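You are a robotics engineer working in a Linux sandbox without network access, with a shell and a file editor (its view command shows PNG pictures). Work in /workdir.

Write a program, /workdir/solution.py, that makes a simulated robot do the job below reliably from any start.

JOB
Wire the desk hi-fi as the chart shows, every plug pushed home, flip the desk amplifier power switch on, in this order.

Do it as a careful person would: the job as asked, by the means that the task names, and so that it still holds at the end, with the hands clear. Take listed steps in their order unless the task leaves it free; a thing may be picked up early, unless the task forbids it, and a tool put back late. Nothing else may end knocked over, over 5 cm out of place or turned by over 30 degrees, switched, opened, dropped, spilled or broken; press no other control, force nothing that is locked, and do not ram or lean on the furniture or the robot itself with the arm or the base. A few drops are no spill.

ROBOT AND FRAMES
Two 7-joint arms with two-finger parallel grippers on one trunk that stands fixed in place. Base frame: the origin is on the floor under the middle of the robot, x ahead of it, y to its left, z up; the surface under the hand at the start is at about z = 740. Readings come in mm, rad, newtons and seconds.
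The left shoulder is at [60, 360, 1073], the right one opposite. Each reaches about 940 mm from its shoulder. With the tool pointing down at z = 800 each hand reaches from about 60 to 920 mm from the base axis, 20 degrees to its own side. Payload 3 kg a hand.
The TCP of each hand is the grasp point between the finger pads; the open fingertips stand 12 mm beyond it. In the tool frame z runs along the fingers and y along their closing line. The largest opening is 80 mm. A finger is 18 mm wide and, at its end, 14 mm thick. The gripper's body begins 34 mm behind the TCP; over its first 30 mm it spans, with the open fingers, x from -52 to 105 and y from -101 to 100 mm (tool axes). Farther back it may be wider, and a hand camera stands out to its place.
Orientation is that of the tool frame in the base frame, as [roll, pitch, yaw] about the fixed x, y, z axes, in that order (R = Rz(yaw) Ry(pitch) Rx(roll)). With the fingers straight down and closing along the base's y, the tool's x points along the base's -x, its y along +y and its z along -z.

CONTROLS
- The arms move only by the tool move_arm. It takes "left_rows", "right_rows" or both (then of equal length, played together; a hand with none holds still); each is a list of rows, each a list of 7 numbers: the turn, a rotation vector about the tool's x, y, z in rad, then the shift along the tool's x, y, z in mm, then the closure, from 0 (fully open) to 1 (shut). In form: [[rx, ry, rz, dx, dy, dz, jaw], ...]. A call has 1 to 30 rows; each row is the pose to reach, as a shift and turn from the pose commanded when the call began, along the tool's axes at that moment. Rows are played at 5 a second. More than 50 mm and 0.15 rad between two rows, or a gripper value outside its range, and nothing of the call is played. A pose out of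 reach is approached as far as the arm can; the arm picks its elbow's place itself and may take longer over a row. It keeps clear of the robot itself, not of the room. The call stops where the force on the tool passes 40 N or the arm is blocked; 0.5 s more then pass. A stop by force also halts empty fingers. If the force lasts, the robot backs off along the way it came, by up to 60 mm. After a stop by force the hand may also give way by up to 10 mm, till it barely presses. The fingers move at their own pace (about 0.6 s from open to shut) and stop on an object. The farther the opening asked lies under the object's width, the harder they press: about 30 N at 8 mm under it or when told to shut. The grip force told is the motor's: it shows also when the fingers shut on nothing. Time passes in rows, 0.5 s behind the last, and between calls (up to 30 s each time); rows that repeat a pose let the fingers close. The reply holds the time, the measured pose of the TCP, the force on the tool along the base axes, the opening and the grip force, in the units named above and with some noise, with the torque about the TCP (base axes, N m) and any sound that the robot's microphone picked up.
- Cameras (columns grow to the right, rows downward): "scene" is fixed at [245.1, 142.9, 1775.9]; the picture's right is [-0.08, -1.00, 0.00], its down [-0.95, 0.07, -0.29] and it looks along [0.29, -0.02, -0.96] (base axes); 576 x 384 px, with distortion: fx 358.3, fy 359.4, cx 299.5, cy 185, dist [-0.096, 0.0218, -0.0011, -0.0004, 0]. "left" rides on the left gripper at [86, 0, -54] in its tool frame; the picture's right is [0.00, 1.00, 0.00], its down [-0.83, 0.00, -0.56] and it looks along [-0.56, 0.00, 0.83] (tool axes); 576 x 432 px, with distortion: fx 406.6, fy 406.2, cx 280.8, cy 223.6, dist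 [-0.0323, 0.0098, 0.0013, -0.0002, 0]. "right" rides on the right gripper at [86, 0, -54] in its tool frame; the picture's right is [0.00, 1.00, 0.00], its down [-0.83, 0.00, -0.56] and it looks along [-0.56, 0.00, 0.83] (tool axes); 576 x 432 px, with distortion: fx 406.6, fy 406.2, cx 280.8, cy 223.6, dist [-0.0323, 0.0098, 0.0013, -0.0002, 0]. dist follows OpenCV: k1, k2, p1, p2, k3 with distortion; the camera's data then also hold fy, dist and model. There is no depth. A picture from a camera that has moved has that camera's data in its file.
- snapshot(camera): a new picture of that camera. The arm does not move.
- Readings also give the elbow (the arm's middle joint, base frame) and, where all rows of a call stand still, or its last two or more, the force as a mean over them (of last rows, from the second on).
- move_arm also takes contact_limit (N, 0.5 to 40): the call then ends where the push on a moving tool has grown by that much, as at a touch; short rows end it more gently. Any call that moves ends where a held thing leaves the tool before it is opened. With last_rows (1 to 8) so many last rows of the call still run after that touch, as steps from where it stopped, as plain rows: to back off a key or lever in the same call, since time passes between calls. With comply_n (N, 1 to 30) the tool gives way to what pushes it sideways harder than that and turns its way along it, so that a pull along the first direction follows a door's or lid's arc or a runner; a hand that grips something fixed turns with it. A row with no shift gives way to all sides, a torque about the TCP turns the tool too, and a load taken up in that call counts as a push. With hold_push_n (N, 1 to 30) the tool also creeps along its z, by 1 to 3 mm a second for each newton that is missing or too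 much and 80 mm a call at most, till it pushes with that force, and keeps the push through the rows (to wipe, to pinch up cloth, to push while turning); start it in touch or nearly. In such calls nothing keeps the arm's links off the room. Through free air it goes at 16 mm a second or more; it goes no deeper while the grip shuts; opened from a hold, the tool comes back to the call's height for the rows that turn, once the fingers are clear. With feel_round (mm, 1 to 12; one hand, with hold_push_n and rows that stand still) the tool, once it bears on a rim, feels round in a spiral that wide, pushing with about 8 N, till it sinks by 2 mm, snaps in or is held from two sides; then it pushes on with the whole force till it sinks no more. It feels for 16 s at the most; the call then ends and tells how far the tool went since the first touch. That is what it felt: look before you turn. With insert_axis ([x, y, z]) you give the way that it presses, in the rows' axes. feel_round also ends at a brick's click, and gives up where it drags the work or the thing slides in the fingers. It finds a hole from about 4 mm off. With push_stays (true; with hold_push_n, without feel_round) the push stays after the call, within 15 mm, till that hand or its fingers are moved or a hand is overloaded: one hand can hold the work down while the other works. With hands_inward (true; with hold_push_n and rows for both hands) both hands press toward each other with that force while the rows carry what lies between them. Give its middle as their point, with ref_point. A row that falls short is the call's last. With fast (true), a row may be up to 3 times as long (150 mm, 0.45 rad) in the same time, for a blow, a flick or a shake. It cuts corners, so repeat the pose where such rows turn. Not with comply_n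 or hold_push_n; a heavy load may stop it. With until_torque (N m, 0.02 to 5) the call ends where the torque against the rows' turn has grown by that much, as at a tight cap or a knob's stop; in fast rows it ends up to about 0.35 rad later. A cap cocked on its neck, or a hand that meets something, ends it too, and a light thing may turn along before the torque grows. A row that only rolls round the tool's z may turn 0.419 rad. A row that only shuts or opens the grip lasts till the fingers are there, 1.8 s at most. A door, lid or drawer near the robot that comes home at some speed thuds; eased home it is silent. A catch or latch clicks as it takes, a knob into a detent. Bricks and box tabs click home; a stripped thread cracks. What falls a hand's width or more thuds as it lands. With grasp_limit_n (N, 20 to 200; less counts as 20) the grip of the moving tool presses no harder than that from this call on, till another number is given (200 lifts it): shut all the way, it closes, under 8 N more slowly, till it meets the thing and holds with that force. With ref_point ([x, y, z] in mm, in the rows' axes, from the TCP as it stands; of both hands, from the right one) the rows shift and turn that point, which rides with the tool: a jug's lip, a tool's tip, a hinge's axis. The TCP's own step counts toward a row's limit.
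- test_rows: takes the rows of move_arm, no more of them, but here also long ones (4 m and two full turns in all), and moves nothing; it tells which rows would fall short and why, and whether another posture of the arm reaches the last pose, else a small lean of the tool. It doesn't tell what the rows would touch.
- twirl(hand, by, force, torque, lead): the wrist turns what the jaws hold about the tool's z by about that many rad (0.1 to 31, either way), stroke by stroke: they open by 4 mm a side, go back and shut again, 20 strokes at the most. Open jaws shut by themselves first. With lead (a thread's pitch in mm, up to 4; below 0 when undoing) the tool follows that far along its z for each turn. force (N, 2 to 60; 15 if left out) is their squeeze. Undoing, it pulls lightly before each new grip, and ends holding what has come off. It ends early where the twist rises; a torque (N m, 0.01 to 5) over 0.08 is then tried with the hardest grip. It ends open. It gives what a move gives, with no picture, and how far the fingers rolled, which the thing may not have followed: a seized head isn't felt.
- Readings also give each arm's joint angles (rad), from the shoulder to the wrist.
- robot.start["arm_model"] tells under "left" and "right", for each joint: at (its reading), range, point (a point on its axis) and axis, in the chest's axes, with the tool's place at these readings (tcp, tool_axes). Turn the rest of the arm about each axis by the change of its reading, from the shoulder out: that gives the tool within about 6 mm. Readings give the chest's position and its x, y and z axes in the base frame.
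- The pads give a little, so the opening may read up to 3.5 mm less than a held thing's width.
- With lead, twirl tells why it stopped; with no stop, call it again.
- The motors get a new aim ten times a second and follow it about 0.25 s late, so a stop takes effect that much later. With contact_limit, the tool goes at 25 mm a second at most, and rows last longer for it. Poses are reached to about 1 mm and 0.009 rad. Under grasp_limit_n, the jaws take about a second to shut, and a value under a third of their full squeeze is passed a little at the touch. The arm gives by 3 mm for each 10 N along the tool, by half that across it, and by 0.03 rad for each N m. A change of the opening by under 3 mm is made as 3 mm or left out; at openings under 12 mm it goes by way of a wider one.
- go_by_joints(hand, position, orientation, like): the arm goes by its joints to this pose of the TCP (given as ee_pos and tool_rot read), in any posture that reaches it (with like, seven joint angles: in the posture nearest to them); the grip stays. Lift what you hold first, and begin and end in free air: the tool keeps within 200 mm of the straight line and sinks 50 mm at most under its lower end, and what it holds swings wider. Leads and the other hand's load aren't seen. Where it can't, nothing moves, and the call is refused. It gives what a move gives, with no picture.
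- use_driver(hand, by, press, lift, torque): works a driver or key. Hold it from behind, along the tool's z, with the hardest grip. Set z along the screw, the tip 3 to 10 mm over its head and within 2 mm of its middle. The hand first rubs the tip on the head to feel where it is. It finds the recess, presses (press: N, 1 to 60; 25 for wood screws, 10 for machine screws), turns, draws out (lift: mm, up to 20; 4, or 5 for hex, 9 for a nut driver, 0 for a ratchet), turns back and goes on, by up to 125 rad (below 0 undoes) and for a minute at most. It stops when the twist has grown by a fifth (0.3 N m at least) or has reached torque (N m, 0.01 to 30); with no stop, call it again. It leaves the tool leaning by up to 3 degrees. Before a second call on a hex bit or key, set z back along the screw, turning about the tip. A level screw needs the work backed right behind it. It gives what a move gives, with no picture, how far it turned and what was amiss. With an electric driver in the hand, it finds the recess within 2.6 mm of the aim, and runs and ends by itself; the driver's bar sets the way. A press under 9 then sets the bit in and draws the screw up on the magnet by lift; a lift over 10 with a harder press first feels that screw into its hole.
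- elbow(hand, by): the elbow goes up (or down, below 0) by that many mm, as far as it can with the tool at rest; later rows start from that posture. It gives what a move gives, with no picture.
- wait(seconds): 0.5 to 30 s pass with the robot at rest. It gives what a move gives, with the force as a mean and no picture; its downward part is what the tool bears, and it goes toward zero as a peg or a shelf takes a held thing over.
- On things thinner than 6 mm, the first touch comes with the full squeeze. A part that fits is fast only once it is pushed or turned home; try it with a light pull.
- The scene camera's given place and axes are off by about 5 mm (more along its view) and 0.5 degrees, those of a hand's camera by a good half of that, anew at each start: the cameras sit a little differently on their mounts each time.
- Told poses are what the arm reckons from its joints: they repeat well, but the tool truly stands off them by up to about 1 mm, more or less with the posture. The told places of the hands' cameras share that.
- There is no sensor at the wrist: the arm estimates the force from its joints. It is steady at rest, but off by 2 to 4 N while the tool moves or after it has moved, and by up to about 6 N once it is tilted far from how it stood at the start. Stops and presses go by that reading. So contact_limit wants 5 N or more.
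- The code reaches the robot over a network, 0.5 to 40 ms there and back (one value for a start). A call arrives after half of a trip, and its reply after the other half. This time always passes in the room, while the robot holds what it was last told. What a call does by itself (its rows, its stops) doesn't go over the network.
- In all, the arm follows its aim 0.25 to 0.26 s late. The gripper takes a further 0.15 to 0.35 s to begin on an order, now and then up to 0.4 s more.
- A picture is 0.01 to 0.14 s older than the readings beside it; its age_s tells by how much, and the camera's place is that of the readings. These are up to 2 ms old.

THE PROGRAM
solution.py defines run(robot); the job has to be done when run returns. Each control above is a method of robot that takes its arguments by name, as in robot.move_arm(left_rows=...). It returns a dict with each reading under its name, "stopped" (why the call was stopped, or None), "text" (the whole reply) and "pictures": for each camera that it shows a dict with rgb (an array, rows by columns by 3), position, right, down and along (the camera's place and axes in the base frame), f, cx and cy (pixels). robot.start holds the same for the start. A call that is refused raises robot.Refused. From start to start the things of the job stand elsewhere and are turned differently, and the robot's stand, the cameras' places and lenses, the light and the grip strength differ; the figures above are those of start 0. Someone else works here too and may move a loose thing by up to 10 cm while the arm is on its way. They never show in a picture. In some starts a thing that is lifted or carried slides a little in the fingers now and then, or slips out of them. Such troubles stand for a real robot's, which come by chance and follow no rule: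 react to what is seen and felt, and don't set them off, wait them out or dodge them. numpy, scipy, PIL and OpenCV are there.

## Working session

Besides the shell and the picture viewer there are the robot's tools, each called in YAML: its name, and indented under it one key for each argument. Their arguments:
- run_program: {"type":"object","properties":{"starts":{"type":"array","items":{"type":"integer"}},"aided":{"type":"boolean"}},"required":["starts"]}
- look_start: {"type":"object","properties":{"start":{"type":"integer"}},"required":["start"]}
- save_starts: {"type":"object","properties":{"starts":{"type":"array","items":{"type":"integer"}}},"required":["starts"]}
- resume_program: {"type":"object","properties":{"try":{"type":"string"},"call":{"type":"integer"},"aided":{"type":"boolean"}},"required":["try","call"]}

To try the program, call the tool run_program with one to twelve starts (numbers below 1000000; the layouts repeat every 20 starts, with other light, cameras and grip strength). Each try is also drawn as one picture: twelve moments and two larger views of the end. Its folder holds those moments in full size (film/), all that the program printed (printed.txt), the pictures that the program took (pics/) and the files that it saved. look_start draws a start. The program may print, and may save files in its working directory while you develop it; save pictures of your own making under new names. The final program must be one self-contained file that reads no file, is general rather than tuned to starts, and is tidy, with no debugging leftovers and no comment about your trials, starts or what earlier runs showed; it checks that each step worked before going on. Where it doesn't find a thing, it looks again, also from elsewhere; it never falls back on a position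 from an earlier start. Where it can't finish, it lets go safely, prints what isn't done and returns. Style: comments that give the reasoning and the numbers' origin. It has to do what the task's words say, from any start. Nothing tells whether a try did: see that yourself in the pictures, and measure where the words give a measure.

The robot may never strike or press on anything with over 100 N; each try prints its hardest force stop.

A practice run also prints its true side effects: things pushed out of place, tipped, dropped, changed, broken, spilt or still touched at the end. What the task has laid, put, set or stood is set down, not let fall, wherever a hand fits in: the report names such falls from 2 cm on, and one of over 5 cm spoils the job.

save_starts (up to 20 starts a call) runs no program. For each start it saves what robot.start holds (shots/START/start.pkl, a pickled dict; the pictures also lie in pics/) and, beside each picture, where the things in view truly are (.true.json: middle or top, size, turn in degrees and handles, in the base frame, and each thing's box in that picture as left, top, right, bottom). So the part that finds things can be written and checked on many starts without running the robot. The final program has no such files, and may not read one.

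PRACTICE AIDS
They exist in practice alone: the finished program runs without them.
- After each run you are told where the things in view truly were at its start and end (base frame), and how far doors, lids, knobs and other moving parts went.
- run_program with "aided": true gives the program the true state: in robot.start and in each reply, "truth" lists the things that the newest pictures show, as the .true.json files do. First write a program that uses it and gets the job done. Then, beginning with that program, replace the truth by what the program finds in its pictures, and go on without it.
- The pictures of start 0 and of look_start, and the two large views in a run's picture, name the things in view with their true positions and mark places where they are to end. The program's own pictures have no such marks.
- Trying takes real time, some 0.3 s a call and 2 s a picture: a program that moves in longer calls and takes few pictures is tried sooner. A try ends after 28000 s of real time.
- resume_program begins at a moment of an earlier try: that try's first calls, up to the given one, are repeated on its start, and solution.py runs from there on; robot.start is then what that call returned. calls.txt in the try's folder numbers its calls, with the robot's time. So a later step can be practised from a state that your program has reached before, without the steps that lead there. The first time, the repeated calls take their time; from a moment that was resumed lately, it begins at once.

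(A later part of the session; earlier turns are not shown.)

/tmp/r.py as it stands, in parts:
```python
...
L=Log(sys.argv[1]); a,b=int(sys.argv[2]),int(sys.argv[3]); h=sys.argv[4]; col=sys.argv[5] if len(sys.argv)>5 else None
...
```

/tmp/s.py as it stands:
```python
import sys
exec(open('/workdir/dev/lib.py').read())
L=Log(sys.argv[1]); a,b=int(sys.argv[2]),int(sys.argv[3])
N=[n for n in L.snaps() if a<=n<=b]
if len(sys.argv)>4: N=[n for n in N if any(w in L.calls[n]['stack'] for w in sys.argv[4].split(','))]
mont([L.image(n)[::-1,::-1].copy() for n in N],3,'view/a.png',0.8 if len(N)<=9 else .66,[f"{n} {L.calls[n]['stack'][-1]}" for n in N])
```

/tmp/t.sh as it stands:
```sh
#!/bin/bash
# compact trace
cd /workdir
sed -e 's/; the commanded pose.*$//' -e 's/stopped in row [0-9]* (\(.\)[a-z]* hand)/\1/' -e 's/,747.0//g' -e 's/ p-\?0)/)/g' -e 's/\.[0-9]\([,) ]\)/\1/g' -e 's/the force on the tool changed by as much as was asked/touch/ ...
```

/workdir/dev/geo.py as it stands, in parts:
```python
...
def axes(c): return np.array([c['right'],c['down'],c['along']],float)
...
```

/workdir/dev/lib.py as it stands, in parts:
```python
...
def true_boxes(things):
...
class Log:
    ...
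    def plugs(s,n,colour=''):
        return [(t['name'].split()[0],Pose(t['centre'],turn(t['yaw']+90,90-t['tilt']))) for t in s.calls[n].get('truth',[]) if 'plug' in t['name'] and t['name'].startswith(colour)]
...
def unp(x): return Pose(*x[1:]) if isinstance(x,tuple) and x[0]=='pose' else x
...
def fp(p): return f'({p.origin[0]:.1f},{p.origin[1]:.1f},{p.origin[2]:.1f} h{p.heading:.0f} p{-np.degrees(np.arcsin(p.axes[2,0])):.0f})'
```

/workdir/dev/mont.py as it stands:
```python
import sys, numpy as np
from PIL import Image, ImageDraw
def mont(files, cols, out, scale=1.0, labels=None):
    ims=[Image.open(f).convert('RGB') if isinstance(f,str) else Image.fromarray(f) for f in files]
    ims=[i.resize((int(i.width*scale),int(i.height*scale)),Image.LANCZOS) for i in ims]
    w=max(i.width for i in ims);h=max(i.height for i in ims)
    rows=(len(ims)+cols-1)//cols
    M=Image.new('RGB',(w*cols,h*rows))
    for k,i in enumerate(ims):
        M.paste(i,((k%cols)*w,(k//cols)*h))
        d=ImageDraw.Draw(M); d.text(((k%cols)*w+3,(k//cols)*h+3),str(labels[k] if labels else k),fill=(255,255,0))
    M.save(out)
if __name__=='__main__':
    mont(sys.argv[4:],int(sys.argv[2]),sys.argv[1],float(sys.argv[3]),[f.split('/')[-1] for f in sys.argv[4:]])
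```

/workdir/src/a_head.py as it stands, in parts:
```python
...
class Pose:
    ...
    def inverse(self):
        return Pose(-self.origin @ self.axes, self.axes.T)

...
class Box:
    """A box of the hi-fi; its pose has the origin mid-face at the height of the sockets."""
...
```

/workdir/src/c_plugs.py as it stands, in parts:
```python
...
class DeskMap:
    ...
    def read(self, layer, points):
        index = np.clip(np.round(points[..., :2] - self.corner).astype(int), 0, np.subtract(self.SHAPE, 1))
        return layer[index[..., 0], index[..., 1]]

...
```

View /workdir/view/a.png

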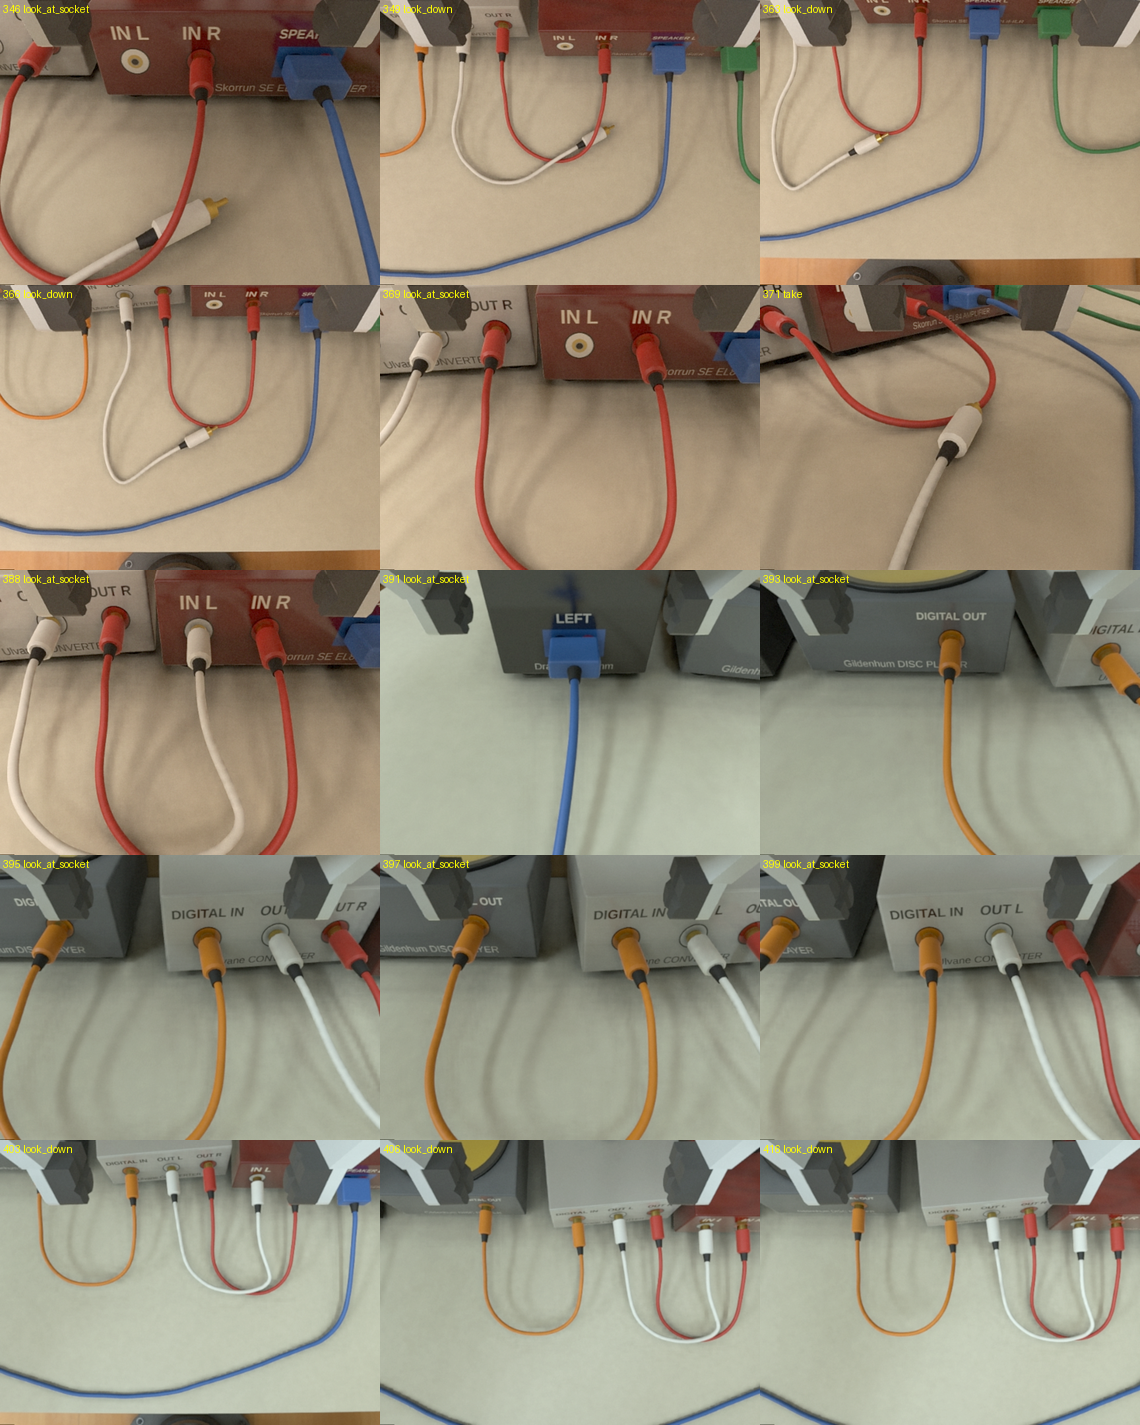

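```bash
cd /workdir; cat /tmp/r.py; python3 /tmp/r.py 015_start8 350 362 right white | cut -c1-220; python3 /tmp/r.py 015_start14 228 262 left orange | cut -c1-220
```

```text
import sys
exec(open('/workdir/dev/lib.py').read())
L=Log(sys.argv[1]); a,b=int(sys.argv[2]),int(sys.argv[3]); h=sys.argv[4]; col=sys.argv[5] if len(sys.argv)>5 else None
for n in range(a,b+1):
    e=L.calls[n]
    if e['call']=='test_rows': continue
    s=f"{n} {e['stack'][-1] if e['stack'] else ''} {e['call'][:4]} "
    if h+'_ee_pos' in e:
        t=rtool(e,h); s+=f"t{e['time']} {np.round(t.origin,1)} h{t.heading:.0f} t{np.degrees(np.arcsin(-t.axes[2,0])):.0f} F{e[h+'_ft_force']} o{e[h+'_opening']} "+' '.join(l[-40:] for l in e['text'].split('\n') if l.startswith(('heard','the ')) or 'out of reach' in l)
    if col and (e['call']!='snapshot'): s+=' '+' '.join(fp(p) for c,p in L.plugs(n,col))
    print(s)
351 drag move t496.9 [536.8 -38.2 807.3] h-68 t5 F[-1.1, -0.7, 0.9] o17.4  (683.0,27.0,775.0 h-2 p-2) (582.0,-116.0,747.0 h-61 p3)
352 drag move t498.3 [535.2 -40.  771.7] h-68 t5 F[-0.6, 0.2, 0.2] o17.4  (683.0,27.0,775.0 h-2 p-2) (582.0,-116.0,747.0 h-61 p3)
353 drag move t500.0 [536.8 -38.9 753.6] h-68 t5 F[-0.7, 0.1, 1.1] o17.4  (683.0,27.0,775.0 h-2 p-2) (582.0,-116.0,747.0 h-61 p3)
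354 drag move t501.7 [536.9 -39.  753.6] h-68 t5 F[-0.6, 0.3, 1.0] o2.9  (683.0,27.0,775.0 h-2 p-2) (581.0,-117.0,747.0 h-58 p3)
355 drag move t505.1 [519.1 -66.  762. ] h-10 t5 F[2.8, 1.8, 1.0] o2.9  (683.0,25.0,775.0 h4 p-2) (605.0,-90.0,748.0 h-22 p9)
356 get_clear move t506.8 [517.9 -66.3 760.8] h-9 t5 F[0.0, 1.6, 0.3] o17.1  (683.0,25.0,775.0 h3 p-2) (602.0,-88.0,747.0 h-18 p2)
357 get_clear move t509.7 [509.9 -66.3 811.1] h-10 t5 F[4.5, 2.6, -1.4] o17.5  (682.0,24.0,776.0 h4 p1) (578.0,-90.0,753.0 h-19 p30)
358 get_clear move t511.3 [494.8 -66.9 815.5] h-10 t6 F[2.1, 2.0, 0.1] o17.4  (670.0,12.0,777.0 h9 p2) (559.0,-94.0,754.0 h-22 p32)
359 get_clear move t512.3 [495.7 -67.2 826.9] h-10 t5 F[4.4, 0.3, -1.4] o17.4  (670.0,12.0,777.0 h9 p2) (552.0,-93.0,757.0 h-25 p41)
360 get_clear move t518.2 [ 399.  -390.1 1080.1] h0 t-0 F[-0.1, 1.6, 0.0] o79.9  (670.0,13.0,776.0 h7 p1) (534.0,-65.0,747.0 h-62 p0)
362 look_down move t520.9 [ 560.6 -162.2  968.7] h0 t-28 F[0.2, 2.7, 1.3] o79.9  (670.0,13.0,776.0 h7 p1) (534.0,-65.0,747.0 h-62 p0)
228 take move t340.7 [623.6 366.1 755.3] h54 t22 F[1.6, -1.3, 0.8] o12.2  (627.0,371.0,747.0 h54 p-0)
229 lift move t343.4 [623.2 366.5 808.1] h54 t22 F[1.0, -0.4, -1.1] o12.2  (627.0,372.0,800.0 h54 p-0)
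230 measure_hold move t346.6 [648.3 309.7 820.2] h0 t-12 F[-0.2, -0.1, 0.3] o12.2  (649.0,310.0,810.0 h7 p34)
231 measure_hold snap 
232 feel_in move t349.5 [697.1 310.1 785. ] h-0 t22 F[-0.6, -1.7, 0.6] o12.2  (703.0,310.0,777.0 h-1 p-4) (734.0,222.0,776.0 h0 p-1)
233 feel_in move t350.6 [710.  308.9 784. ] h-0 t22 F[-1.8, -1.0, 0.0] o12.2  (716.0,309.0,776.0 h-1 p-6) (734.0,222.0,776.0 h0 p-1)
234 feel_in move t353.6 [718.1 308.9 784.1] h0 t22 F[-1.0, -1.0, -0.5] o12.2  (724.0,309.0,776.0 h-1 p-6) (734.0,222.0,776.0 h0 p-1)
235 feel_in move t370.7 [722.2 313.3 781.3] h0 t21 F[-2.5, 1.1, -4.2] o12.2  since the first touch: [4.0, 3.6, -2.7] (728.0,313.0,773.0 h-1 p-6) (734.0,222.0,775.0 h1 p-1)
236 push move t371.6 [722.4 313.  781.4] h0 t20 F[-8.2, 0.6, -2.8] o12.2  (728.0,313.0,774.0 h-1 p-6) (734.0,222.0,775.0 h1 p-1)
237 push move t372.5 [723.8 311.4 781.3] h0 t20 F[-11.2, -0.8, -2.4] o12.2  (729.0,311.0,773.0 h-1 p-6) (734.0,222.0,775.0 h1 p-1)
238 push move t373.4 [724.1 311.1 781.3] h0 t20 F[-15.9, -2.1, -2.5] o12.2  (730.0,311.0,773.0 h-1 p-6) (734.0,222.0,775.0 h1 p-1)
239 push move t374.4 [724.7 311.4 781.5] h0 t20 F[-22.1, -1.6, -1.3] o12.2  (730.0,311.0,773.0 h-1 p-6) (734.0,222.0,775.0 h1 p-1)
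240 push move t375.3 [724.8 311.4 781.5] h0 t20 F[-26.1, -1.8, 0.0] o12.2  (730.0,311.0,773.0 h-1 p-6) (734.0,222.0,775.0 h1 p-1)
241 push move t376.2 [725.3 311.2 781. ] h0 t20 F[-32.6, -1.8, 1.2] o12.2  (730.0,311.0,773.0 h-1 p-7) (734.0,222.0,775.0 h1 p-1)
242 push move t377.1 [725.2 311.2 781. ] h0 t20 F[-3.1, -1.7, -6.3] o12.2  (730.0,311.0,773.0 h-1 p-7) (734.0,222.0,775.0 h1 p-1)
243 feel_in move t378.3 [725.1 311.2 781.7] h0 t21 F[1.5, -1.1, -4.5] o12.2  (730.0,311.0,774.0 h-1 p-5) (734.0,222.0,775.0 h1 p-2)
244 let_go move t379.8 [725.  311.3 784.7] h0 t21 F[2.1, 0.1, -0.7] o25.2  (730.0,311.0,774.0 h-1 p-5) (734.0,222.0,775.0 h1 p-2)
245 let_go move t381.3 [720.2 311.8 814.4] h0 t21 F[1.4, -0.8, -0.5] o25.2  (730.0,311.0,774.0 h-1 p-5) (734.0,222.0,775.0 h1 p-2)
246 look_at_socket move t382.6 [686.7 309.9 836.6] h0 t8 F[0.8, -0.5, -0.5] o79.9  (730.0,311.0,774.0 h-1 p-5) (734.0,222.0,775.0 h1 p-2)
247 look_at_socket snap 
248 press_home move t384.1 [695.7 309.  811.5] h-0 t22 F[0.3, -0.5, -0.7] o23.8  (730.0,311.0,774.0 h-1 p-5) (734.0,222.0,775.0 h1 p-2)
249 press_home move t385.0 [695.7 310.3 800.4] h0 t22 F[0.3, -0.4, -0.4] o23.8  (730.0,311.0,774.0 h-1 p-5) (734.0,222.0,775.0 h1 p-2)
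250 press_home move t386.7 [696.2 310.  781.3] h0 t22 F[0.7, -0.7, 1.3] o23.8  (730.0,311.0,774.0 h-1 p-5) (734.0,222.0,775.0 h1 p-2)
251 press_home move t388.2 [696.  310.2 781.8] h-0 t22 F[-0.1, -0.3, 1.6] o2.7  (730.0,311.0,773.0 h1 p-7) (734.0,222.0,775.0 h1 p-2)
252 push move t389.1 [696.2 310.1 781.7] h-0 t22 F[-5.1, -0.7, 1.5] o2.7  (730.0,311.0,773.0 h1 p-7) (734.0,222.0,775.0 h1 p-2)
253 push move t390.1 [696.8 310.1 781. ] h-0 t22 F[-9.3, -0.3, 1.4] o2.7  (730.0,311.0,773.0 h1 p-8) (734.0,222.0,775.0 h1 p-2)
254 push move t391.0 [697.4 310.  780.6] h-0 t21 F[-12.9, -0.1, 1.5] o2.7  (730.0,311.0,772.0 h0 p-9) (734.0,222.0,775.0 h1 p-2)
255 push move t391.9 [698.8 309.5 780.8] h-0 t21 F[-14.8, -1.0, 2.4] o2.7  (730.0,311.0,772.0 h1 p-10) (734.0,222.0,775.0 h1 p-2)
256 push move t392.8 [699.  309.6 780.6] h-0 t21 F[-21.2, -0.6, 3.6] o2.7  (730.0,311.0,772.0 h1 p-10) (734.0,222.0,775.0 h1 p-2)
257 push move t393.7 [699.2 309.6 780.5] h-0 t21 F[-24.0, -0.7, 4.6] o2.7  (730.0,311.0,772.0 h1 p-10) (734.0,222.0,775.0 h1 p-2)
258 push move t394.6 [699.6 309.5 780.5] h-0 t21 F[-29.3, -1.0, 6.4] o2.7  (730.0,311.0,772.0 h1 p-10) (734.0,222.0,775.0 h1 p-2)
259 push move t395.6 [698.2 309.3 780.5] h-0 t22 F[-6.4, -0.3, -0.6] o2.7  (730.0,311.0,772.0 h1 p-10) (734.0,222.0,775.0 h1 p-2)
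260 let_go move t397.5 [698.7 309.5 780.7] h-0 t21 F[0.4, 0.3, -1.5] o17.0  (730.0,311.0,774.0 h1 p-6) (734.0,222.0,775.0 h1 p-2)
261 let_go move t399.0 [696.4 309.8 811.3] h-0 t22 F[1.5, -0.4, -1.1] o17.0  (730.0,311.0,774.0 h1 p-6) (734.0,222.0,775.0 h1 p-2)
262 look_at_socket move t400.4 [686.3 310.  836.7] h0 t8 F[0.6, -1.2, -0.7] o79.6  (730.0,311.0,774.0 h1 p-6) (734.0,222.0,775.0 h1 p-2)
```

```bash
cd /workdir; python3 /tmp/s.py 015_start14 219 283
```

```text
(no output)
```

View /workdir/view/a.png

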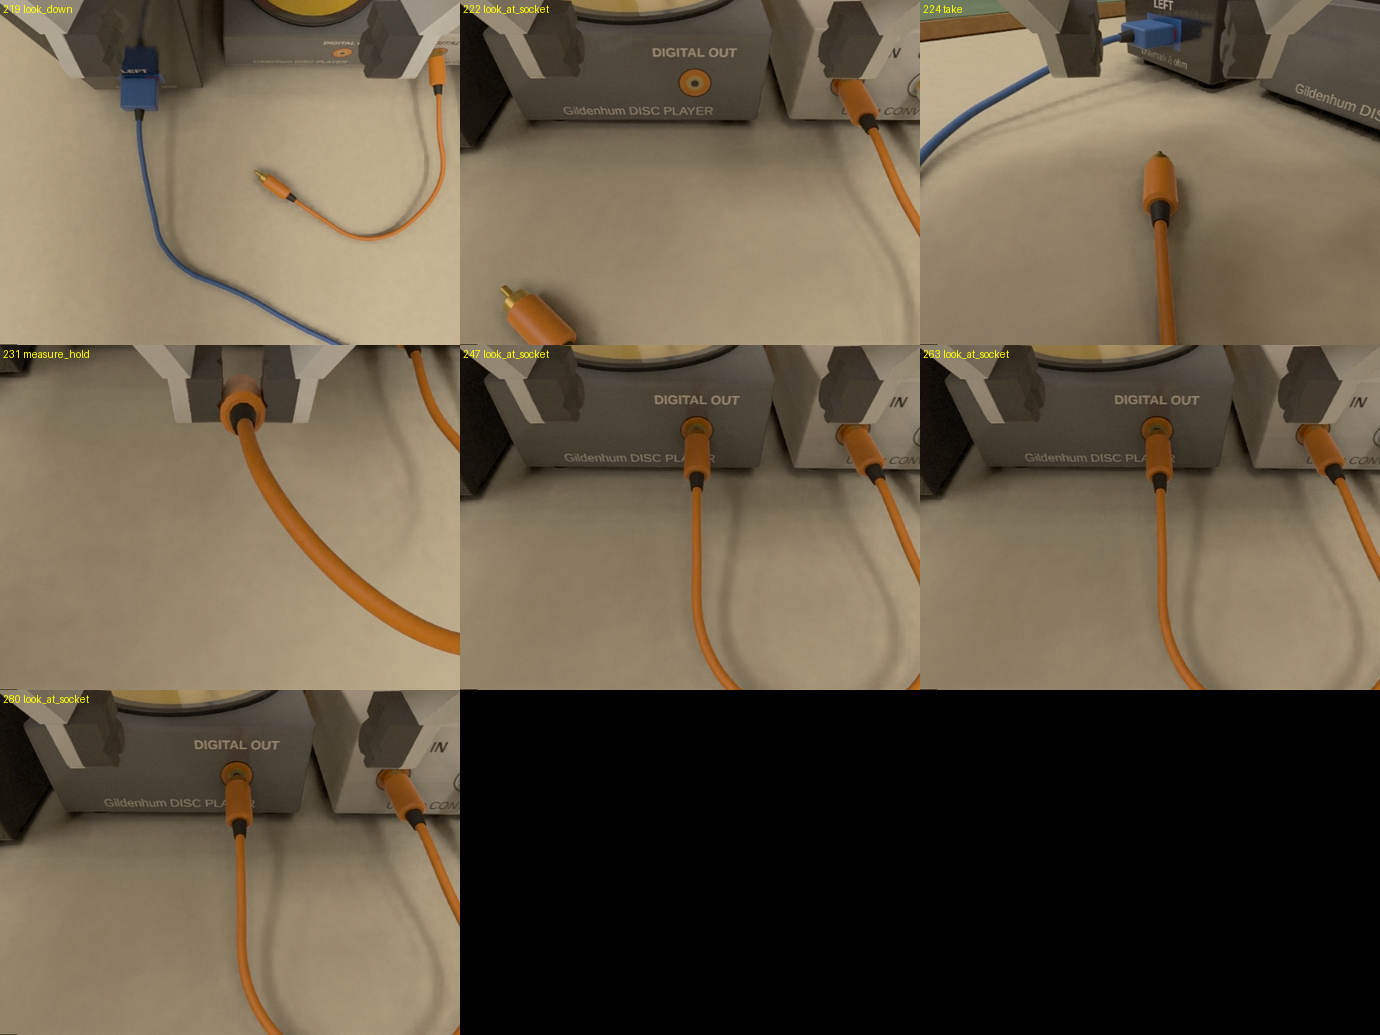

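```bash
cd /workdir; python3 /tmp/r.py 015_start14 94 130 left white | cut -c1-200 | sed -e 's/(6[0-5][0-9][^)]*)//' | grep -v snap.$; cat > /tmp/tilt.py <<'E'
exec(open('/workdir/dev/lib.py').read())
rows=[]
for r in sorted(glob.glob('runs/01[2-9]*')):
    try: L=Log(r[5:])
    except: continue
    for ev in L.events:
        if ev['event']!='insert': continue
        c,bn=ev['args'][:2]; n1=ev['n']; h=ev['side']
        ns=[n for n in range(max(0,n1-60),n1+1) if 'insert' in L.calls[n]['stack']]
        while ns and any(b-a>1 for a,b in zip(ns,ns[1:])): ns=ns[1:]
        P=[n for n in ns if L.calls[n]['stack'][-1]=='push']
        if not P: continue
        seat=unp(ev['boxes'][bn][1][c])
        def near(n):
            T=[p for _,p in L.plugs(n,c)]; return min(T,key=lambda p:np.linalg.norm(p.origin-seat.origin)) if T else None
        p0=near(P[0]-1); pe=near(n1)
        if p0 is None: continue
        F=max(abs(L.calls[n][h+'_ft_force'][0]) for n in P)
        pit=lambda p:-np.degrees(np.arcsin(p.axes[2,0]))
        felt=any('feel_round' in L.calls[n].get('args',{}) for n in ns)
        rows.append((c in('blue','green'),round(pit(p0)),r[5:],c,bn[:4],'dh',round(p0.heading-pe.heading),'dy',round(p0.origin[1]-pe.origin[1]),'dz',round(p0.origin[2]-776),'F',round(F),ev['out'],'felt' if felt else '','end p',round(pit(pe))))
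print(len(rows))
from collections import Counter
for k in (0,1): print(sorted(Counter(x[1] for x in rows if x[0]==k).items()))
for x in sorted(rows):
    if abs(x[1])>3 or not x[13] or x[14] or x[12]>22: print(*x[1:])
E
python3 /tmp/tilt.py
```

```text
95 feel_in move t168.9 [682.1  64.6 784.2] h-3 t22 F[0.2, -1.3, -0.4] o11.9  (696.0,64.0,776.0 h-3 p0)
96 feel_in move t169.9 [695.   63.6 784.5] h-3 t22 F[-0.6, -1.2, 0.2] o11.9  (709.0,63.0,776.0 h-3 p0)
97 feel_in move t173.0 [704.9  62.8 783.9] h-3 t22 F[0.9, -0.8, -1.8] o11.9  (719.0,62.0,776.0 h-3 p-1)
98 push move t173.9 [704.9  62.7 783.7] h-3 t21 F[-5.9, 0.2, -0.3] o11.9  (719.0,62.0,775.0 h-3 p-2)
99 push move t174.9 [705.8  62.7 783.8] h-3 t21 F[-8.8, 1.0, -0.2] o11.9  (720.0,62.0,775.0 h-3 p-2)
100 push move t175.8 [706.4  62.8 783.6] h-3 t21 F[-11.4, 1.0, 0.2] o11.9  (720.0,62.0,775.0 h-3 p-2)
101 push move t176.7 [707.5  62.7 782.9] h-3 t21 F[-14.5, 2.1, 1.0] o11.9  (721.0,62.0,775.0 h-3 p-3)
102 push move t177.6 [708.   62.7 782.6] h-3 t21 F[-17.9, 2.3, 1.1] o11.9  (722.0,62.0,774.0 h-3 p-4)
103 push move t178.5 [708.3  62.4 782.7] h-3 t21 F[-21.8, 3.1, 2.3] o11.9  (722.0,62.0,774.0 h-3 p-4)
104 push move t179.5 [709.7  62.3 781.9] h-3 t21 F[-24.5, 4.3, 1.5] o12.2  (722.0,62.0,774.0 h-3 p-6)
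105 push move t180.4 [711.6  62.4 782. ] h-3 t21 F[-25.7, 4.6, 1.6] o12.2  (723.0,62.0,774.0 h-3 p-6)
106 push move t181.3 [712.4  62.4 782.3] h-3 t21 F[-28.0, 5.2, 2.1] o12.2  (724.0,62.0,774.0 h-3 p-5)
107 push move t182.2 [713.8  62.6 782.4] h-3 t21 F[-27.6, 5.3, 1.7] o12.2  (724.0,62.0,774.0 h-3 p-5)
108 push move t183.2 [715.8  62.7 782.6] h-3 t20 F[-27.6, 6.8, 1.7] o12.2  (726.0,62.0,774.0 h-3 p-5)
109 push move t184.1 [715.8  62.7 782.6] h-3 t20 F[-31.1, 7.6, 4.0] o12.2  (726.0,62.0,774.0 h-3 p-5)
110 push move t185.0 [715.7  62.8 782.6] h-3 t21 F[-4.1, -0.2, -3.0] o12.2  (726.0,62.0,774.0 h-3 p-5)
111 feel_in move t186.2 [715.6  63.  783. ] h-3 t21 F[0.0, -1.4, -3.4] o12.2  (725.0,63.0,774.0 h-4 p-4)
112 let_go move t187.7 [715.5  62.2 784.5] h-3 t22 F[0.9, -0.7, -0.9] o25.2  (725.0,63.0,774.0 h-4 p-5)
113 let_go move t189.3 [711.   62.6 814.6] h-3 t22 F[1.9, -1.2, -2.6] o25.2  (725.0,63.0,774.0 h-4 p-5)
114 look_at_socket move t190.6 [679.   64.6 836.5] h-3 t8 F[1.3, -0.4, -1.5] o79.9  (725.0,63.0,774.0 h-4 p-5)
116 press_home move t192.5 [690.4  64.1 811.5] h-3 t22 F[0.7, -0.8, 0.7] o24.1  (725.0,63.0,774.0 h-4 p-5)
117 press_home move t193.4 [690.6  64.  799.5] h-3 t22 F[0.7, -0.4, 1.1] o24.1  (725.0,63.0,774.0 h-4 p-5)
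118 press_home move t195.2 [691.1  63.4 782.3] h-3 t22 F[0.4, -1.2, 0.7] o24.1  (725.0,63.0,774.0 h-4 p-5)
119 press_home move t196.9 [690.8  63.3 783.5] h-3 t22 F[-0.4, -0.9, 3.6] o2.4  (725.0,62.0,774.0 h-3 p-5)
120 push move t197.8 [690.9  63.3 783.5] h-3 t22 F[-5.5, 0.3, 4.0] o2.4  (725.0,62.0,774.0 h-3 p-5)
121 push move t198.7 [691.1  63.2 783.5] h-3 t21 F[-10.7, 1.2, 5.4] o2.4  (725.0,62.0,774.0 h-3 p-5)
122 push move t199.6 [691.8  63.  783.7] h-3 t21 F[-15.9, 1.9, 6.6] o2.7  (725.0,62.0,774.0 h-3 p-5)
123 push move t200.6 [692.2  63.  783.7] h-3 t21 F[-18.9, 4.2, 7.6] o2.7  (725.0,62.0,774.0 h-3 p-5)
124 push move t201.5 [692.8  63.2 783.7] h-3 t21 F[-23.8, 5.0, 8.8] o2.7  (725.0,62.0,774.0 h-3 p-5)
125 push move t202.4 [693.3  63.2 783.8] h-3 t21 F[-27.7, 6.0, 9.4] o2.7  (726.0,62.0,774.0 h-3 p-5)
126 push move t203.3 [693.8  63.2 783.9] h-3 t21 F[-30.3, 6.3, 10.1] o2.7  (726.0,62.0,774.0 h-3 p-5)
127 push move t204.2 [693.   63.3 783.5] h-3 t22 F[-6.1, 0.5, 5.4] o2.4  (726.0,62.0,774.0 h-3 p-5)
128 let_go move t206.8 [691.2  63.7 783.9] h-3 t22 F[1.5, -1.4, -0.3] o17.3  (725.0,62.0,774.0 h-3 p-4)
129 let_go move t208.3 [690.8  63.8 812.3] h-3 t22 F[0.2, -1.0, -2.3] o17.3  (725.0,62.0,774.0 h-3 p-4)
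130 look_at_socket move t209.7 [678.2  64.5 836.1] h-3 t8 F[0.8, -1.0, -0.2] o79.9  (725.0,62.0,774.0 h-3 p-4)
234
[(-6, 1), (-4, 1), (-3, 4), (-2, 8), (-1, 30), (0, 71), (1, 11), (2, 6), (3, 2), (4, 3), (5, 1), (6, 1), (8, 1)]
[(-4, 1), (-3, 3), (-2, 1), (-1, 5), (0, 68), (1, 14), (2, 1), (5, 1)]
-6 015_start14 orange play dh 0 dy 2 dz -3 F 33 False felt end p -5
-4 014_start1 orange play dh 1 dy 0 dz 0 F 12 True  end p -2
-3 012_start4 white ampl dh 0 dy 0 dz -1 F 13 True felt end p -3
-3 014_start3 red conv dh -1 dy 0 dz -1 F 29 False felt end p -4
-3 015_start18 white ampl dh 0 dy 0 dz -1 F 30 False felt end p -3
-2 014_start1 white ampl dh 0 dy 0 dz -1 F 14 True felt end p -2
-2 014_start7 orange play dh 0 dy 0 dz -1 F 10 True felt end p -2
-2 015_start15 red conv dh 1 dy 0 dz -1 F 30 False  end p -4
-1 014_start11 red conv dh 1 dy 1 dz 0 F 17 False  end p -3
-1 015_start14 white ampl dh 1 dy -1 dz 0 F 31 False  end p -5
0 012_start0 orange conv dh -1 dy 1 dz 0 F 20 True felt end p -1
0 012_start4 red ampl dh 1 dy 0 dz 0 F 12 True felt end p 0
0 015_start10 white conv dh 0 dy 0 dz 0 F 10 True felt end p 0
0 015_start15 white conv dh 0 dy 0 dz 0 F 12 False  end p 0
1 015_start15 white ampl dh 0 dy 0 dz 1 F 12 True felt end p 1
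1 015_start19 red ampl dh -1 dy 1 dz 1 F 17 True felt end p 3
1 015_start2 red conv dh 0 dy 0 dz 0 F 12 True felt end p 0
1 015_start5 orange conv dh 0 dy -2 dz 0 F 17 False  end p -3
1 015_start5 red conv dh 0 dy -1 dz 1 F 14 False  end p 1
2 012_start0 orange play dh 0 dy 0 dz 1 F 18 True felt end p 2
2 012_start0 red ampl dh 0 dy -1 dz 1 F 20 True felt end p 2
2 015_start10 red ampl dh 0 dy 0 dz 1 F 16 True felt end p 2
3 012_start4 red conv dh 0 dy 0 dz 1 F 22 True felt end p 4
4 012_start4 orange play dh 0 dy 1 dz 2 F 13 True felt end p 2
4 014_start13 orange conv dh -1 dy 0 dz 2 F 21 True felt end p 4
4 015_start14 red ampl dh -1 dy 0 dz 1 F 19 True felt end p 3
5 015_start15 orange conv dh 0 dy 1 dz 2 F 13 False felt end p 3
6 012_start0 white conv dh 0 dy 0 dz 2 F 28 False felt end p 3
8 015_start6 red ampl dh 1 dy 0 dz 3 F 26 True felt end p 3
-4 015_start9 green righ dh 2 dy 1 dz -1 F 22 True  end p -1
-3 014_start11 green righ dh -1 dy 1 dz -1 F 27 True  end p -1
-1 012_start4 green righ dh 0 dy 0 dz 0 F 8 True felt end p -1
-1 014_start1 blue left dh 3 dy -1 dz -1 F 22 True felt end p -1
-1 015_start15 blue left dh 2 dy 0 dz 0 F 20 True felt end p 0
0 012_start0 green ampl dh 1 dy 0 dz 0 F 22 False felt end p 0
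0 012_start0 green righ dh 0 dy 0 dz 0 F 18 True felt end p 0
0 012_start4 green ampl dh 0 dy 1 dz 0 F 16 True felt end p 0
0 014_start17 blue left dh 0 dy 0 dz 0 F 19 False  end p 0
0 014_start3 blue left dh -1 dy 0 dz 0 F 24 True  end p 0
0 014_start8 blue ampl dh 0 dy 0 dz 0 F 23 True  end p 0
0 015_start14 green righ dh 0 dy 1 dz 0 F 9 False  end p 0
0 015_start18 green righ dh 0 dy 0 dz 0 F 16 False  end p 0
1 012_start4 blue left dh -1 dy 1 dz 0 F 19 True felt end p 0
1 014_start13 blue left dh 0 dy 0 dz 0 F 15 False  end p 0
1 014_start4 blue left dh 0 dy 1 dz 0 F 15 False  end p 0
1 015_start2 blue ampl dh 1 dy 0 dz 0 F 22 True felt end p 0
1 015_start5 blue left dh 0 dy 0 dz 0 F 15 True felt end p 0
2 014_start13 green righ dh 0 dy 0 dz 1 F 14 True felt end p 0
5 014_start13 green ampl dh 1 dy 0 dz 2 F 19 True felt end p 0
```

```bash
cd /workdir; for r in runs/01[2-5]*; do /tmp/t.sh ${r#runs/} | grep -E "\] False \| #[0-9]+ feel_in" | sed -E -e "s/^#([0-9]+) CG ([a-z]+) P\([^)]*\) ([a-z ]+) -> .*mh -> P\([^)]*\)/${r#runs/} \1 \2 \3/" -e 's/press_home [a-z ]+/PH /g' | cut -c1-260; done
```

```text
012_start0 46 white converter | push [6 10 16 18 21 25 28 25 28 19] False | #58 feel_in -> False | #72 ['insert'] l: touch | #74 out 1.8 | push [0 3 8 11 13 13 8] True | #76 PH 1 -> True | #88 out 0.3 | 
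012_start0 216 green amplifier | push [-3 -2 6 6 6 8 12 14 17 20 13] False | #228 feel_in -> False | #243 ['insert'] r: touch | #245 out 1.8 | push [0 3 8 11 16 19 22 22 25 14] True | #247 PH 1 -> True | #262 out 0.0 | 
014_start11 116 red converter | push [0 4 9 12 14 15 13 13 13 9 3] False | #128 feel_in -> [True False] | #144 out -2.9 | push [0 6 10 14 16 22 27 30 5] False | #146 PH -2 -> True | #160 out -4.2 | 
014_start13 59 blue left speaker | push [-2 -1 3 5 3 6 9 13 14 -2] False | #71 feel_in -> [True False] | #85 out 1.1 | push [0 4 10 14 1] True | #87 PH 1 -> True | #97 out -0.7 | 
014_start17 286 blue left speaker | push [0 4 6 7 10 14 17 18 4] False | #298 feel_in -> [True False] | #311 out 2.4 | push [0 6 11 16 16 17 3] True | #313 PH 2 -> True | #325 out -0.5 | 
014_start3 250 red converter | push [2 6 12 18 22 22 27 30 4] False | #262 feel_in -> [True False] | #277 out 3.5 | push [0 5 10 16 17 23 26 26 29 4] False | #279 PH 3 -> True | #294 out 2.9 | 
014_start4 133 blue left speaker | push [-3 1 4 6 9 13 14 2] False | #145 feel_in -> [True False] | #157 out 3.3 | push [0 6 11 16 17 17 4] True | #159 PH 3 -> True | #171 out -1.2 | 
015_start14 82 white amplifier | push [-1 5 8 11 14 17 21 24 25 28 27 27 31 4] False | #94 feel_in -> [True False] | #113 out 3.6 | push [0 5 10 16 19 24 28 30 6] False | #115 PH 3 -> True | #129 out 2.9 | 
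015_start14 219 orange player | push [1 6 9 14 20 24 31 1] False | #231 feel_in -> [True False] | #245 out 6.4 | push [0 5 9 13 15 21 24 29 6] False | #247 PH 6 -> True | #261 out 7.9 | push [0 4 7 11 14 17 21 25 31 10] False | #263 PH 7 -> True | #278 out 8.5
015_start14 359 green right speaker | push [0 3 5 8 7 2] False | #371 feel_in -> [True False] | #381 out 0.8 | push [0 6 8 3] True | #383 PH 0 -> True | #392 out -0.2 | #395 out -0.3 | #397 out 8.2 | push [0 4 8 11 14 17 21 26 29 9] False | #399 PH 8 -> True |
015_start15 84 orange converter | #100 ['feel_in'] l: it sank and bears again or is held from two sides | push [0 5 10 12 12 6 -1] False | #96 feel_in -> [True False] | #109 out -6.1 | push [0 4 9 10 8 8 8 2] False | #111 PH 2 -> True | #124 out nan | 
015_start15 133 white converter | push [1 7 10 14 11 14 12 11 11 1] False | #145 feel_in -> [True False] | #160 out -3.0 | push [0 6 11 10 9 10 0] False | #162 PH -3 -> True | #174 out -6.5 | 
015_start15 179 red converter | push [1 6 9 11 10 10 10 12 17 23 28 28 29 3] False | #191 feel_in -> [True False] | #210 out 3.0 | push [0 6 11 13 12 15 20 23 28 7] False | #212 PH 3 -> True | #227 out 0.2 | 
015_start18 86 white amplifier | push [8 11 16 21 21 24 26 30 2] False | #98 feel_in -> [True False] | #113 out 3.9 | push [0 6 10 16 22 28 2] False | #115 PH 3 -> True | #127 out 3.5 | 
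015_start18 230 green right speaker | push [1 0 2 5 5 6 9 12 13 14 1] False | #242 feel_in -> [True False] | #257 out 0.4 | push [0 6 10 15 1] True | #259 PH 0 -> True | #269 out -1.3 | 
015_start5 23 red converter | push [0 3 8 10 13 12 12 13 13 8 3] False | #35 feel_in -> [True False] | #51 out -4.7 | push [0 5 10 9 10 12 10 5] False | #53 PH 2 -> True | #66 out -6.5 | 
015_start5 186 orange converter | push [0 4 8 11 15 13 12 12 16 12 2] False | #198 feel_in -> [True False] | #214 out -0.6 | push [0 4 11 13 15 21 27 28 28 5] False | #216 PH -0 -> True | #231 out -3.6 | 
```

```bash
cd /workdir; cat > /tmp/home.py <<'E'
exec(open('/workdir/dev/lib.py').read())
def rel(L,n,bn,c):
    T=L.calls[n].get('truth',[]); B=true_boxes(T)
    if bn not in B: return None
    b=Box(bn,B[bn]); s=b.seat(c); P=[p for _,p in L.plugs(n,c)]
    if not P: return None
    p=min(P,key=lambda p:np.linalg.norm(p.origin-s.origin)); q=s.inverse()@p
    return np.r_[q.origin,q.heading,-np.degrees(np.arcsin(q.axes[2,0]))].round(1),B[bn]
if __name__=='__main__':
    L=Log(sys.argv[1]); bn,c=sys.argv[2],sys.argv[3]; a,b=int(sys.argv[4]),int(sys.argv[5])
    for n in range(a,b+1):
        e=L.calls[n]
        if e['call'] in('test_rows',): continue
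        r=rel(L,n,bn,c); h=[k for k in('left','right') if k+'_ft_force' in e]
        F=max([e[k+'_ft_force'] for k in h],key=lambda f:abs(f[0])) if h else None
        print(n,e['stack'][-1],F,r and (r[0].tolist(),fp(r[1])),re.findall('heard.*',e['text']))
E
python3 /tmp/home.py 015_start5 converter red 36 68;  python3 -c "
exec(open('/workdir/dev/lib.py').read())
L=Log('015_start5'); print([t for t in L.calls[40]['truth']][:3]); print([t['name'] for t in L.calls[40]['truth']]); print(L.calls[40]['text'])"
```

```text
36 feel_in [-1.7, -1.4, -0.4] ([-30.3, 0.1, -1.3, -0.0, -0.0], '(633.0,179.7,776.3 h1 p-0)') []
37 feel_in [-1.4, -1.2, -1.3] ([-17.3, -0.1, -0.3, -0.0, -0.0], '(633.0,179.7,776.3 h1 p-0)') []
38 feel_in [1.3, -2.1, -1.2] ([-6.3, -0.3, 0.7, -0.0, 1.0], '(633.0,179.7,776.3 h1 p-0)') []
39 push [-4.9, -0.5, 1.3] ([-6.3, -0.3, 0.7, -0.0, 1.0], '(633.0,179.7,776.3 h1 p-0)') []
40 push [-9.2, 0.0, 0.7] ([-5.3, -0.3, 0.7, -0.0, 1.0], '(633.0,179.7,776.3 h1 p-0)') []
41 push [-11.9, 0.5, 1.6] ([-5.3, -0.3, -0.3, -0.0, 1.0], '(633.0,179.7,776.3 h1 p-0)') []
42 push [-14.3, -0.1, 1.5] ([-4.3, 0.6, -0.3, -0.0, 1.0], '(634.0,178.7,776.3 h1 p-0)') []
43 push [-13.4, -3.0, -0.6] ([-4.1, 1.3, -0.3, -1.0, 1.0], '(635.0,177.4,776.3 h2 p-0)') []
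44 push [-13.4, -5.4, -1.3] ([-3.9, 1.9, -0.3, -2.0, 1.0], '(636.1,176.1,776.3 h3 p-0)') []
45 push [-14.5, -5.1, 0.3] ([-3.0, 0.8, -0.3, -2.0, 1.0], '(637.1,176.1,776.3 h3 p-0)') []
46 push [-14.3, -6.6, -0.3] ([-2.8, 1.4, -0.3, -3.0, 1.0], '(638.2,175.8,776.3 h4 p-0)') []
47 push [-8.9, -7.4, -2.8] ([-2.8, 1.4, -0.3, -3.0, 1.0], '(640.2,176.8,776.3 h4 p-0)') []
48 push [-4.0, -7.3, -3.7] ([-2.8, 1.4, -0.3, -3.0, 1.0], '(640.2,176.8,776.3 h4 p-0)') []
49 feel_in [1.9, -2.2, -1.4] ([-2.2, 0.2, -0.3, -1.0, 1.0], '(638.0,180.4,776.3 h2 p-0)') []
50 let_go [1.8, -2.0, -1.5] ([-2.2, 0.2, -0.3, -1.0, 1.0], '(638.0,180.4,776.3 h2 p-0)') []
51 let_go [1.6, -2.2, -1.4] ([-2.2, 0.2, -0.3, -1.0, 1.0], '(638.0,180.4,776.3 h2 p-0)') []
52 look_at_socket [1.3, -1.7, -1.4] ([-2.2, 0.2, -0.3, -1.0, 1.0], '(638.0,180.4,776.3 h2 p-0)') []
53 look_at_socket None ([-2.2, 0.2, -0.3, -1.0, 1.0], '(638.0,180.4,776.3 h2 p-0)') []
54 press_home [1.7, -1.6, -1.2] ([-2.2, 0.2, -0.3, -1.0, 1.0], '(638.0,180.4,776.3 h2 p-0)') []
55 press_home [1.7, -1.2, -1.4] ([-2.2, 0.2, -0.3, -1.0, 1.0], '(638.0,180.4,776.3 h2 p-0)') []
56 press_home [1.8, -1.5, -1.2] ([-2.2, 0.2, -0.3, -1.0, 1.0], '(638.0,180.4,776.3 h2 p-0)') []
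57 press_home [1.6, -1.6, -0.9] ([-2.2, 0.2, -0.3, 0.0, 1.0], '(638.0,180.4,776.3 h2 p-0)') []
58 push [-4.2, -2.6, -0.3] ([-2.2, 0.2, -0.3, 0.0, -0.0], '(638.0,180.4,776.3 h2 p-0)') []
59 push [-9.8, -2.6, 0.3] ([-2.2, 0.2, -0.3, 0.0, 1.0], '(638.0,180.4,776.3 h2 p-0)') []
60 push [-8.9, -1.8, -0.3] ([-2.0, 0.8, 0.7, -2.0, 1.0], '(640.1,179.1,776.3 h3 p-0)') []
61 push [-10.1, -1.8, 0.5] ([-2.8, 1.4, -0.3, -4.0, -0.0], '(641.2,177.8,776.3 h4 p-0)') []
62 push [-12.0, -2.5, -0.8] ([-1.8, 1.3, -0.3, -4.0, -0.0], '(642.2,177.8,776.3 h4 p-0)') []
63 push [-9.8, -3.3, -1.1] ([-2.7, 2.0, -0.3, -5.0, 1.0], '(643.3,176.5,776.3 h5 p-0)') []
64 push [-4.2, -4.4, -1.5] ([-2.7, 2.0, -0.3, -5.0, 1.0], '(643.3,176.5,776.3 h5 p-0)') []
65 let_go [1.8, -1.4, -0.8] ([-2.7, 2.0, -0.3, -4.0, -0.0], '(643.3,176.5,776.3 h5 p-0)') []
66 let_go [1.9, -1.5, -0.7] ([-2.7, 2.0, -0.3, -4.0, -0.0], '(643.3,176.5,776.3 h5 p-0)') []
67 look_at_socket [1.9, -1.6, -1.0] ([-2.7, 2.0, -0.3, -4.0, -0.0], '(643.3,176.5,776.3 h5 p-0)') []
68 look_at_socket None ([-2.7, 2.0, -0.3, -4.0, -0.0], '(643.3,176.5,776.3 h5 p-0)') []
[{'name': 'orange digital lead', 'centre': [390.0, 345.0, 743.0], 'corners': [[354.0, 314.0, 742.0], [431.0, 283.0, 747.0], [462.0, 372.0, 747.0], [376.0, 387.0, 742.0]], 'top_z': 747.0}, {'name': 'orange phono plug', 'centre': [484.0, 365.0, 747.0], 'size': [14.0, 14.0, 49.0], 'yaw': -108.0, 'tilt': 90, 'foot_top_z': [740.0, 754.0]}, {'name': 'orange phono plug', 'centre': [453.0, 278.0, 747.0], 'size': [14.0, 14.0, 49.0], 'yaw': -103.0, 'tilt': 90, 'foot_top_z': [740.0, 754.0]}]
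['orange digital lead', 'orange phono plug', 'orange phono plug', 'white signal lead', 'white phono plug', 'white phono plug', 'red signal lead', 'red phono plug', 'red phono plug', 'blue speaker lead', 'blue banana plug', 'blue banana plug', 'green speaker lead', 'green banana plug', 'green banana plug', 'desk converter']
time: 68.3
left_ee_pos: [605.3, 133.1, 785.4]
left_tool_rot: [3.136, 0.384, -3.128]
left_ft_force: [-9.2, 0.0, 0.7]
left_wrist_torque: [0.07, -0.19, -0.16]
left_opening: 12.2
left_grasp_force: 29.1
left_joint angles: [0.679, 0.607, -0.318, 2.227, -0.435, -0.016, 0.897]
left_elbow: [266.1, 226.2, 1288.0]
right_ee_pos: [400.4, -390.0, 1081.0]
right_tool_rot: [3.136, -0.007, -3.141]
right_ft_force: [1.4, -2.2, -1.2]
right_wrist_torque: [0.18, 0.13, -0.04]
right_opening: 80.2
right_grasp_force: 0.0
right_joint angles: [0.047, -0.663, -0.124, 2.658, -0.079, 1.152, -0.017]
right_elbow: [-69.0, -375.9, 1372.0]
left joints allow a turn about the tool's z of: [5.061, -2.443]
chest position: [-0.2, 0.1, 1073.1]
chest axes: [[1.0, 0.0, 0.0002], [0.0, 1.0, 0.0], [-0.0002, 0.0, 1.0]]
```

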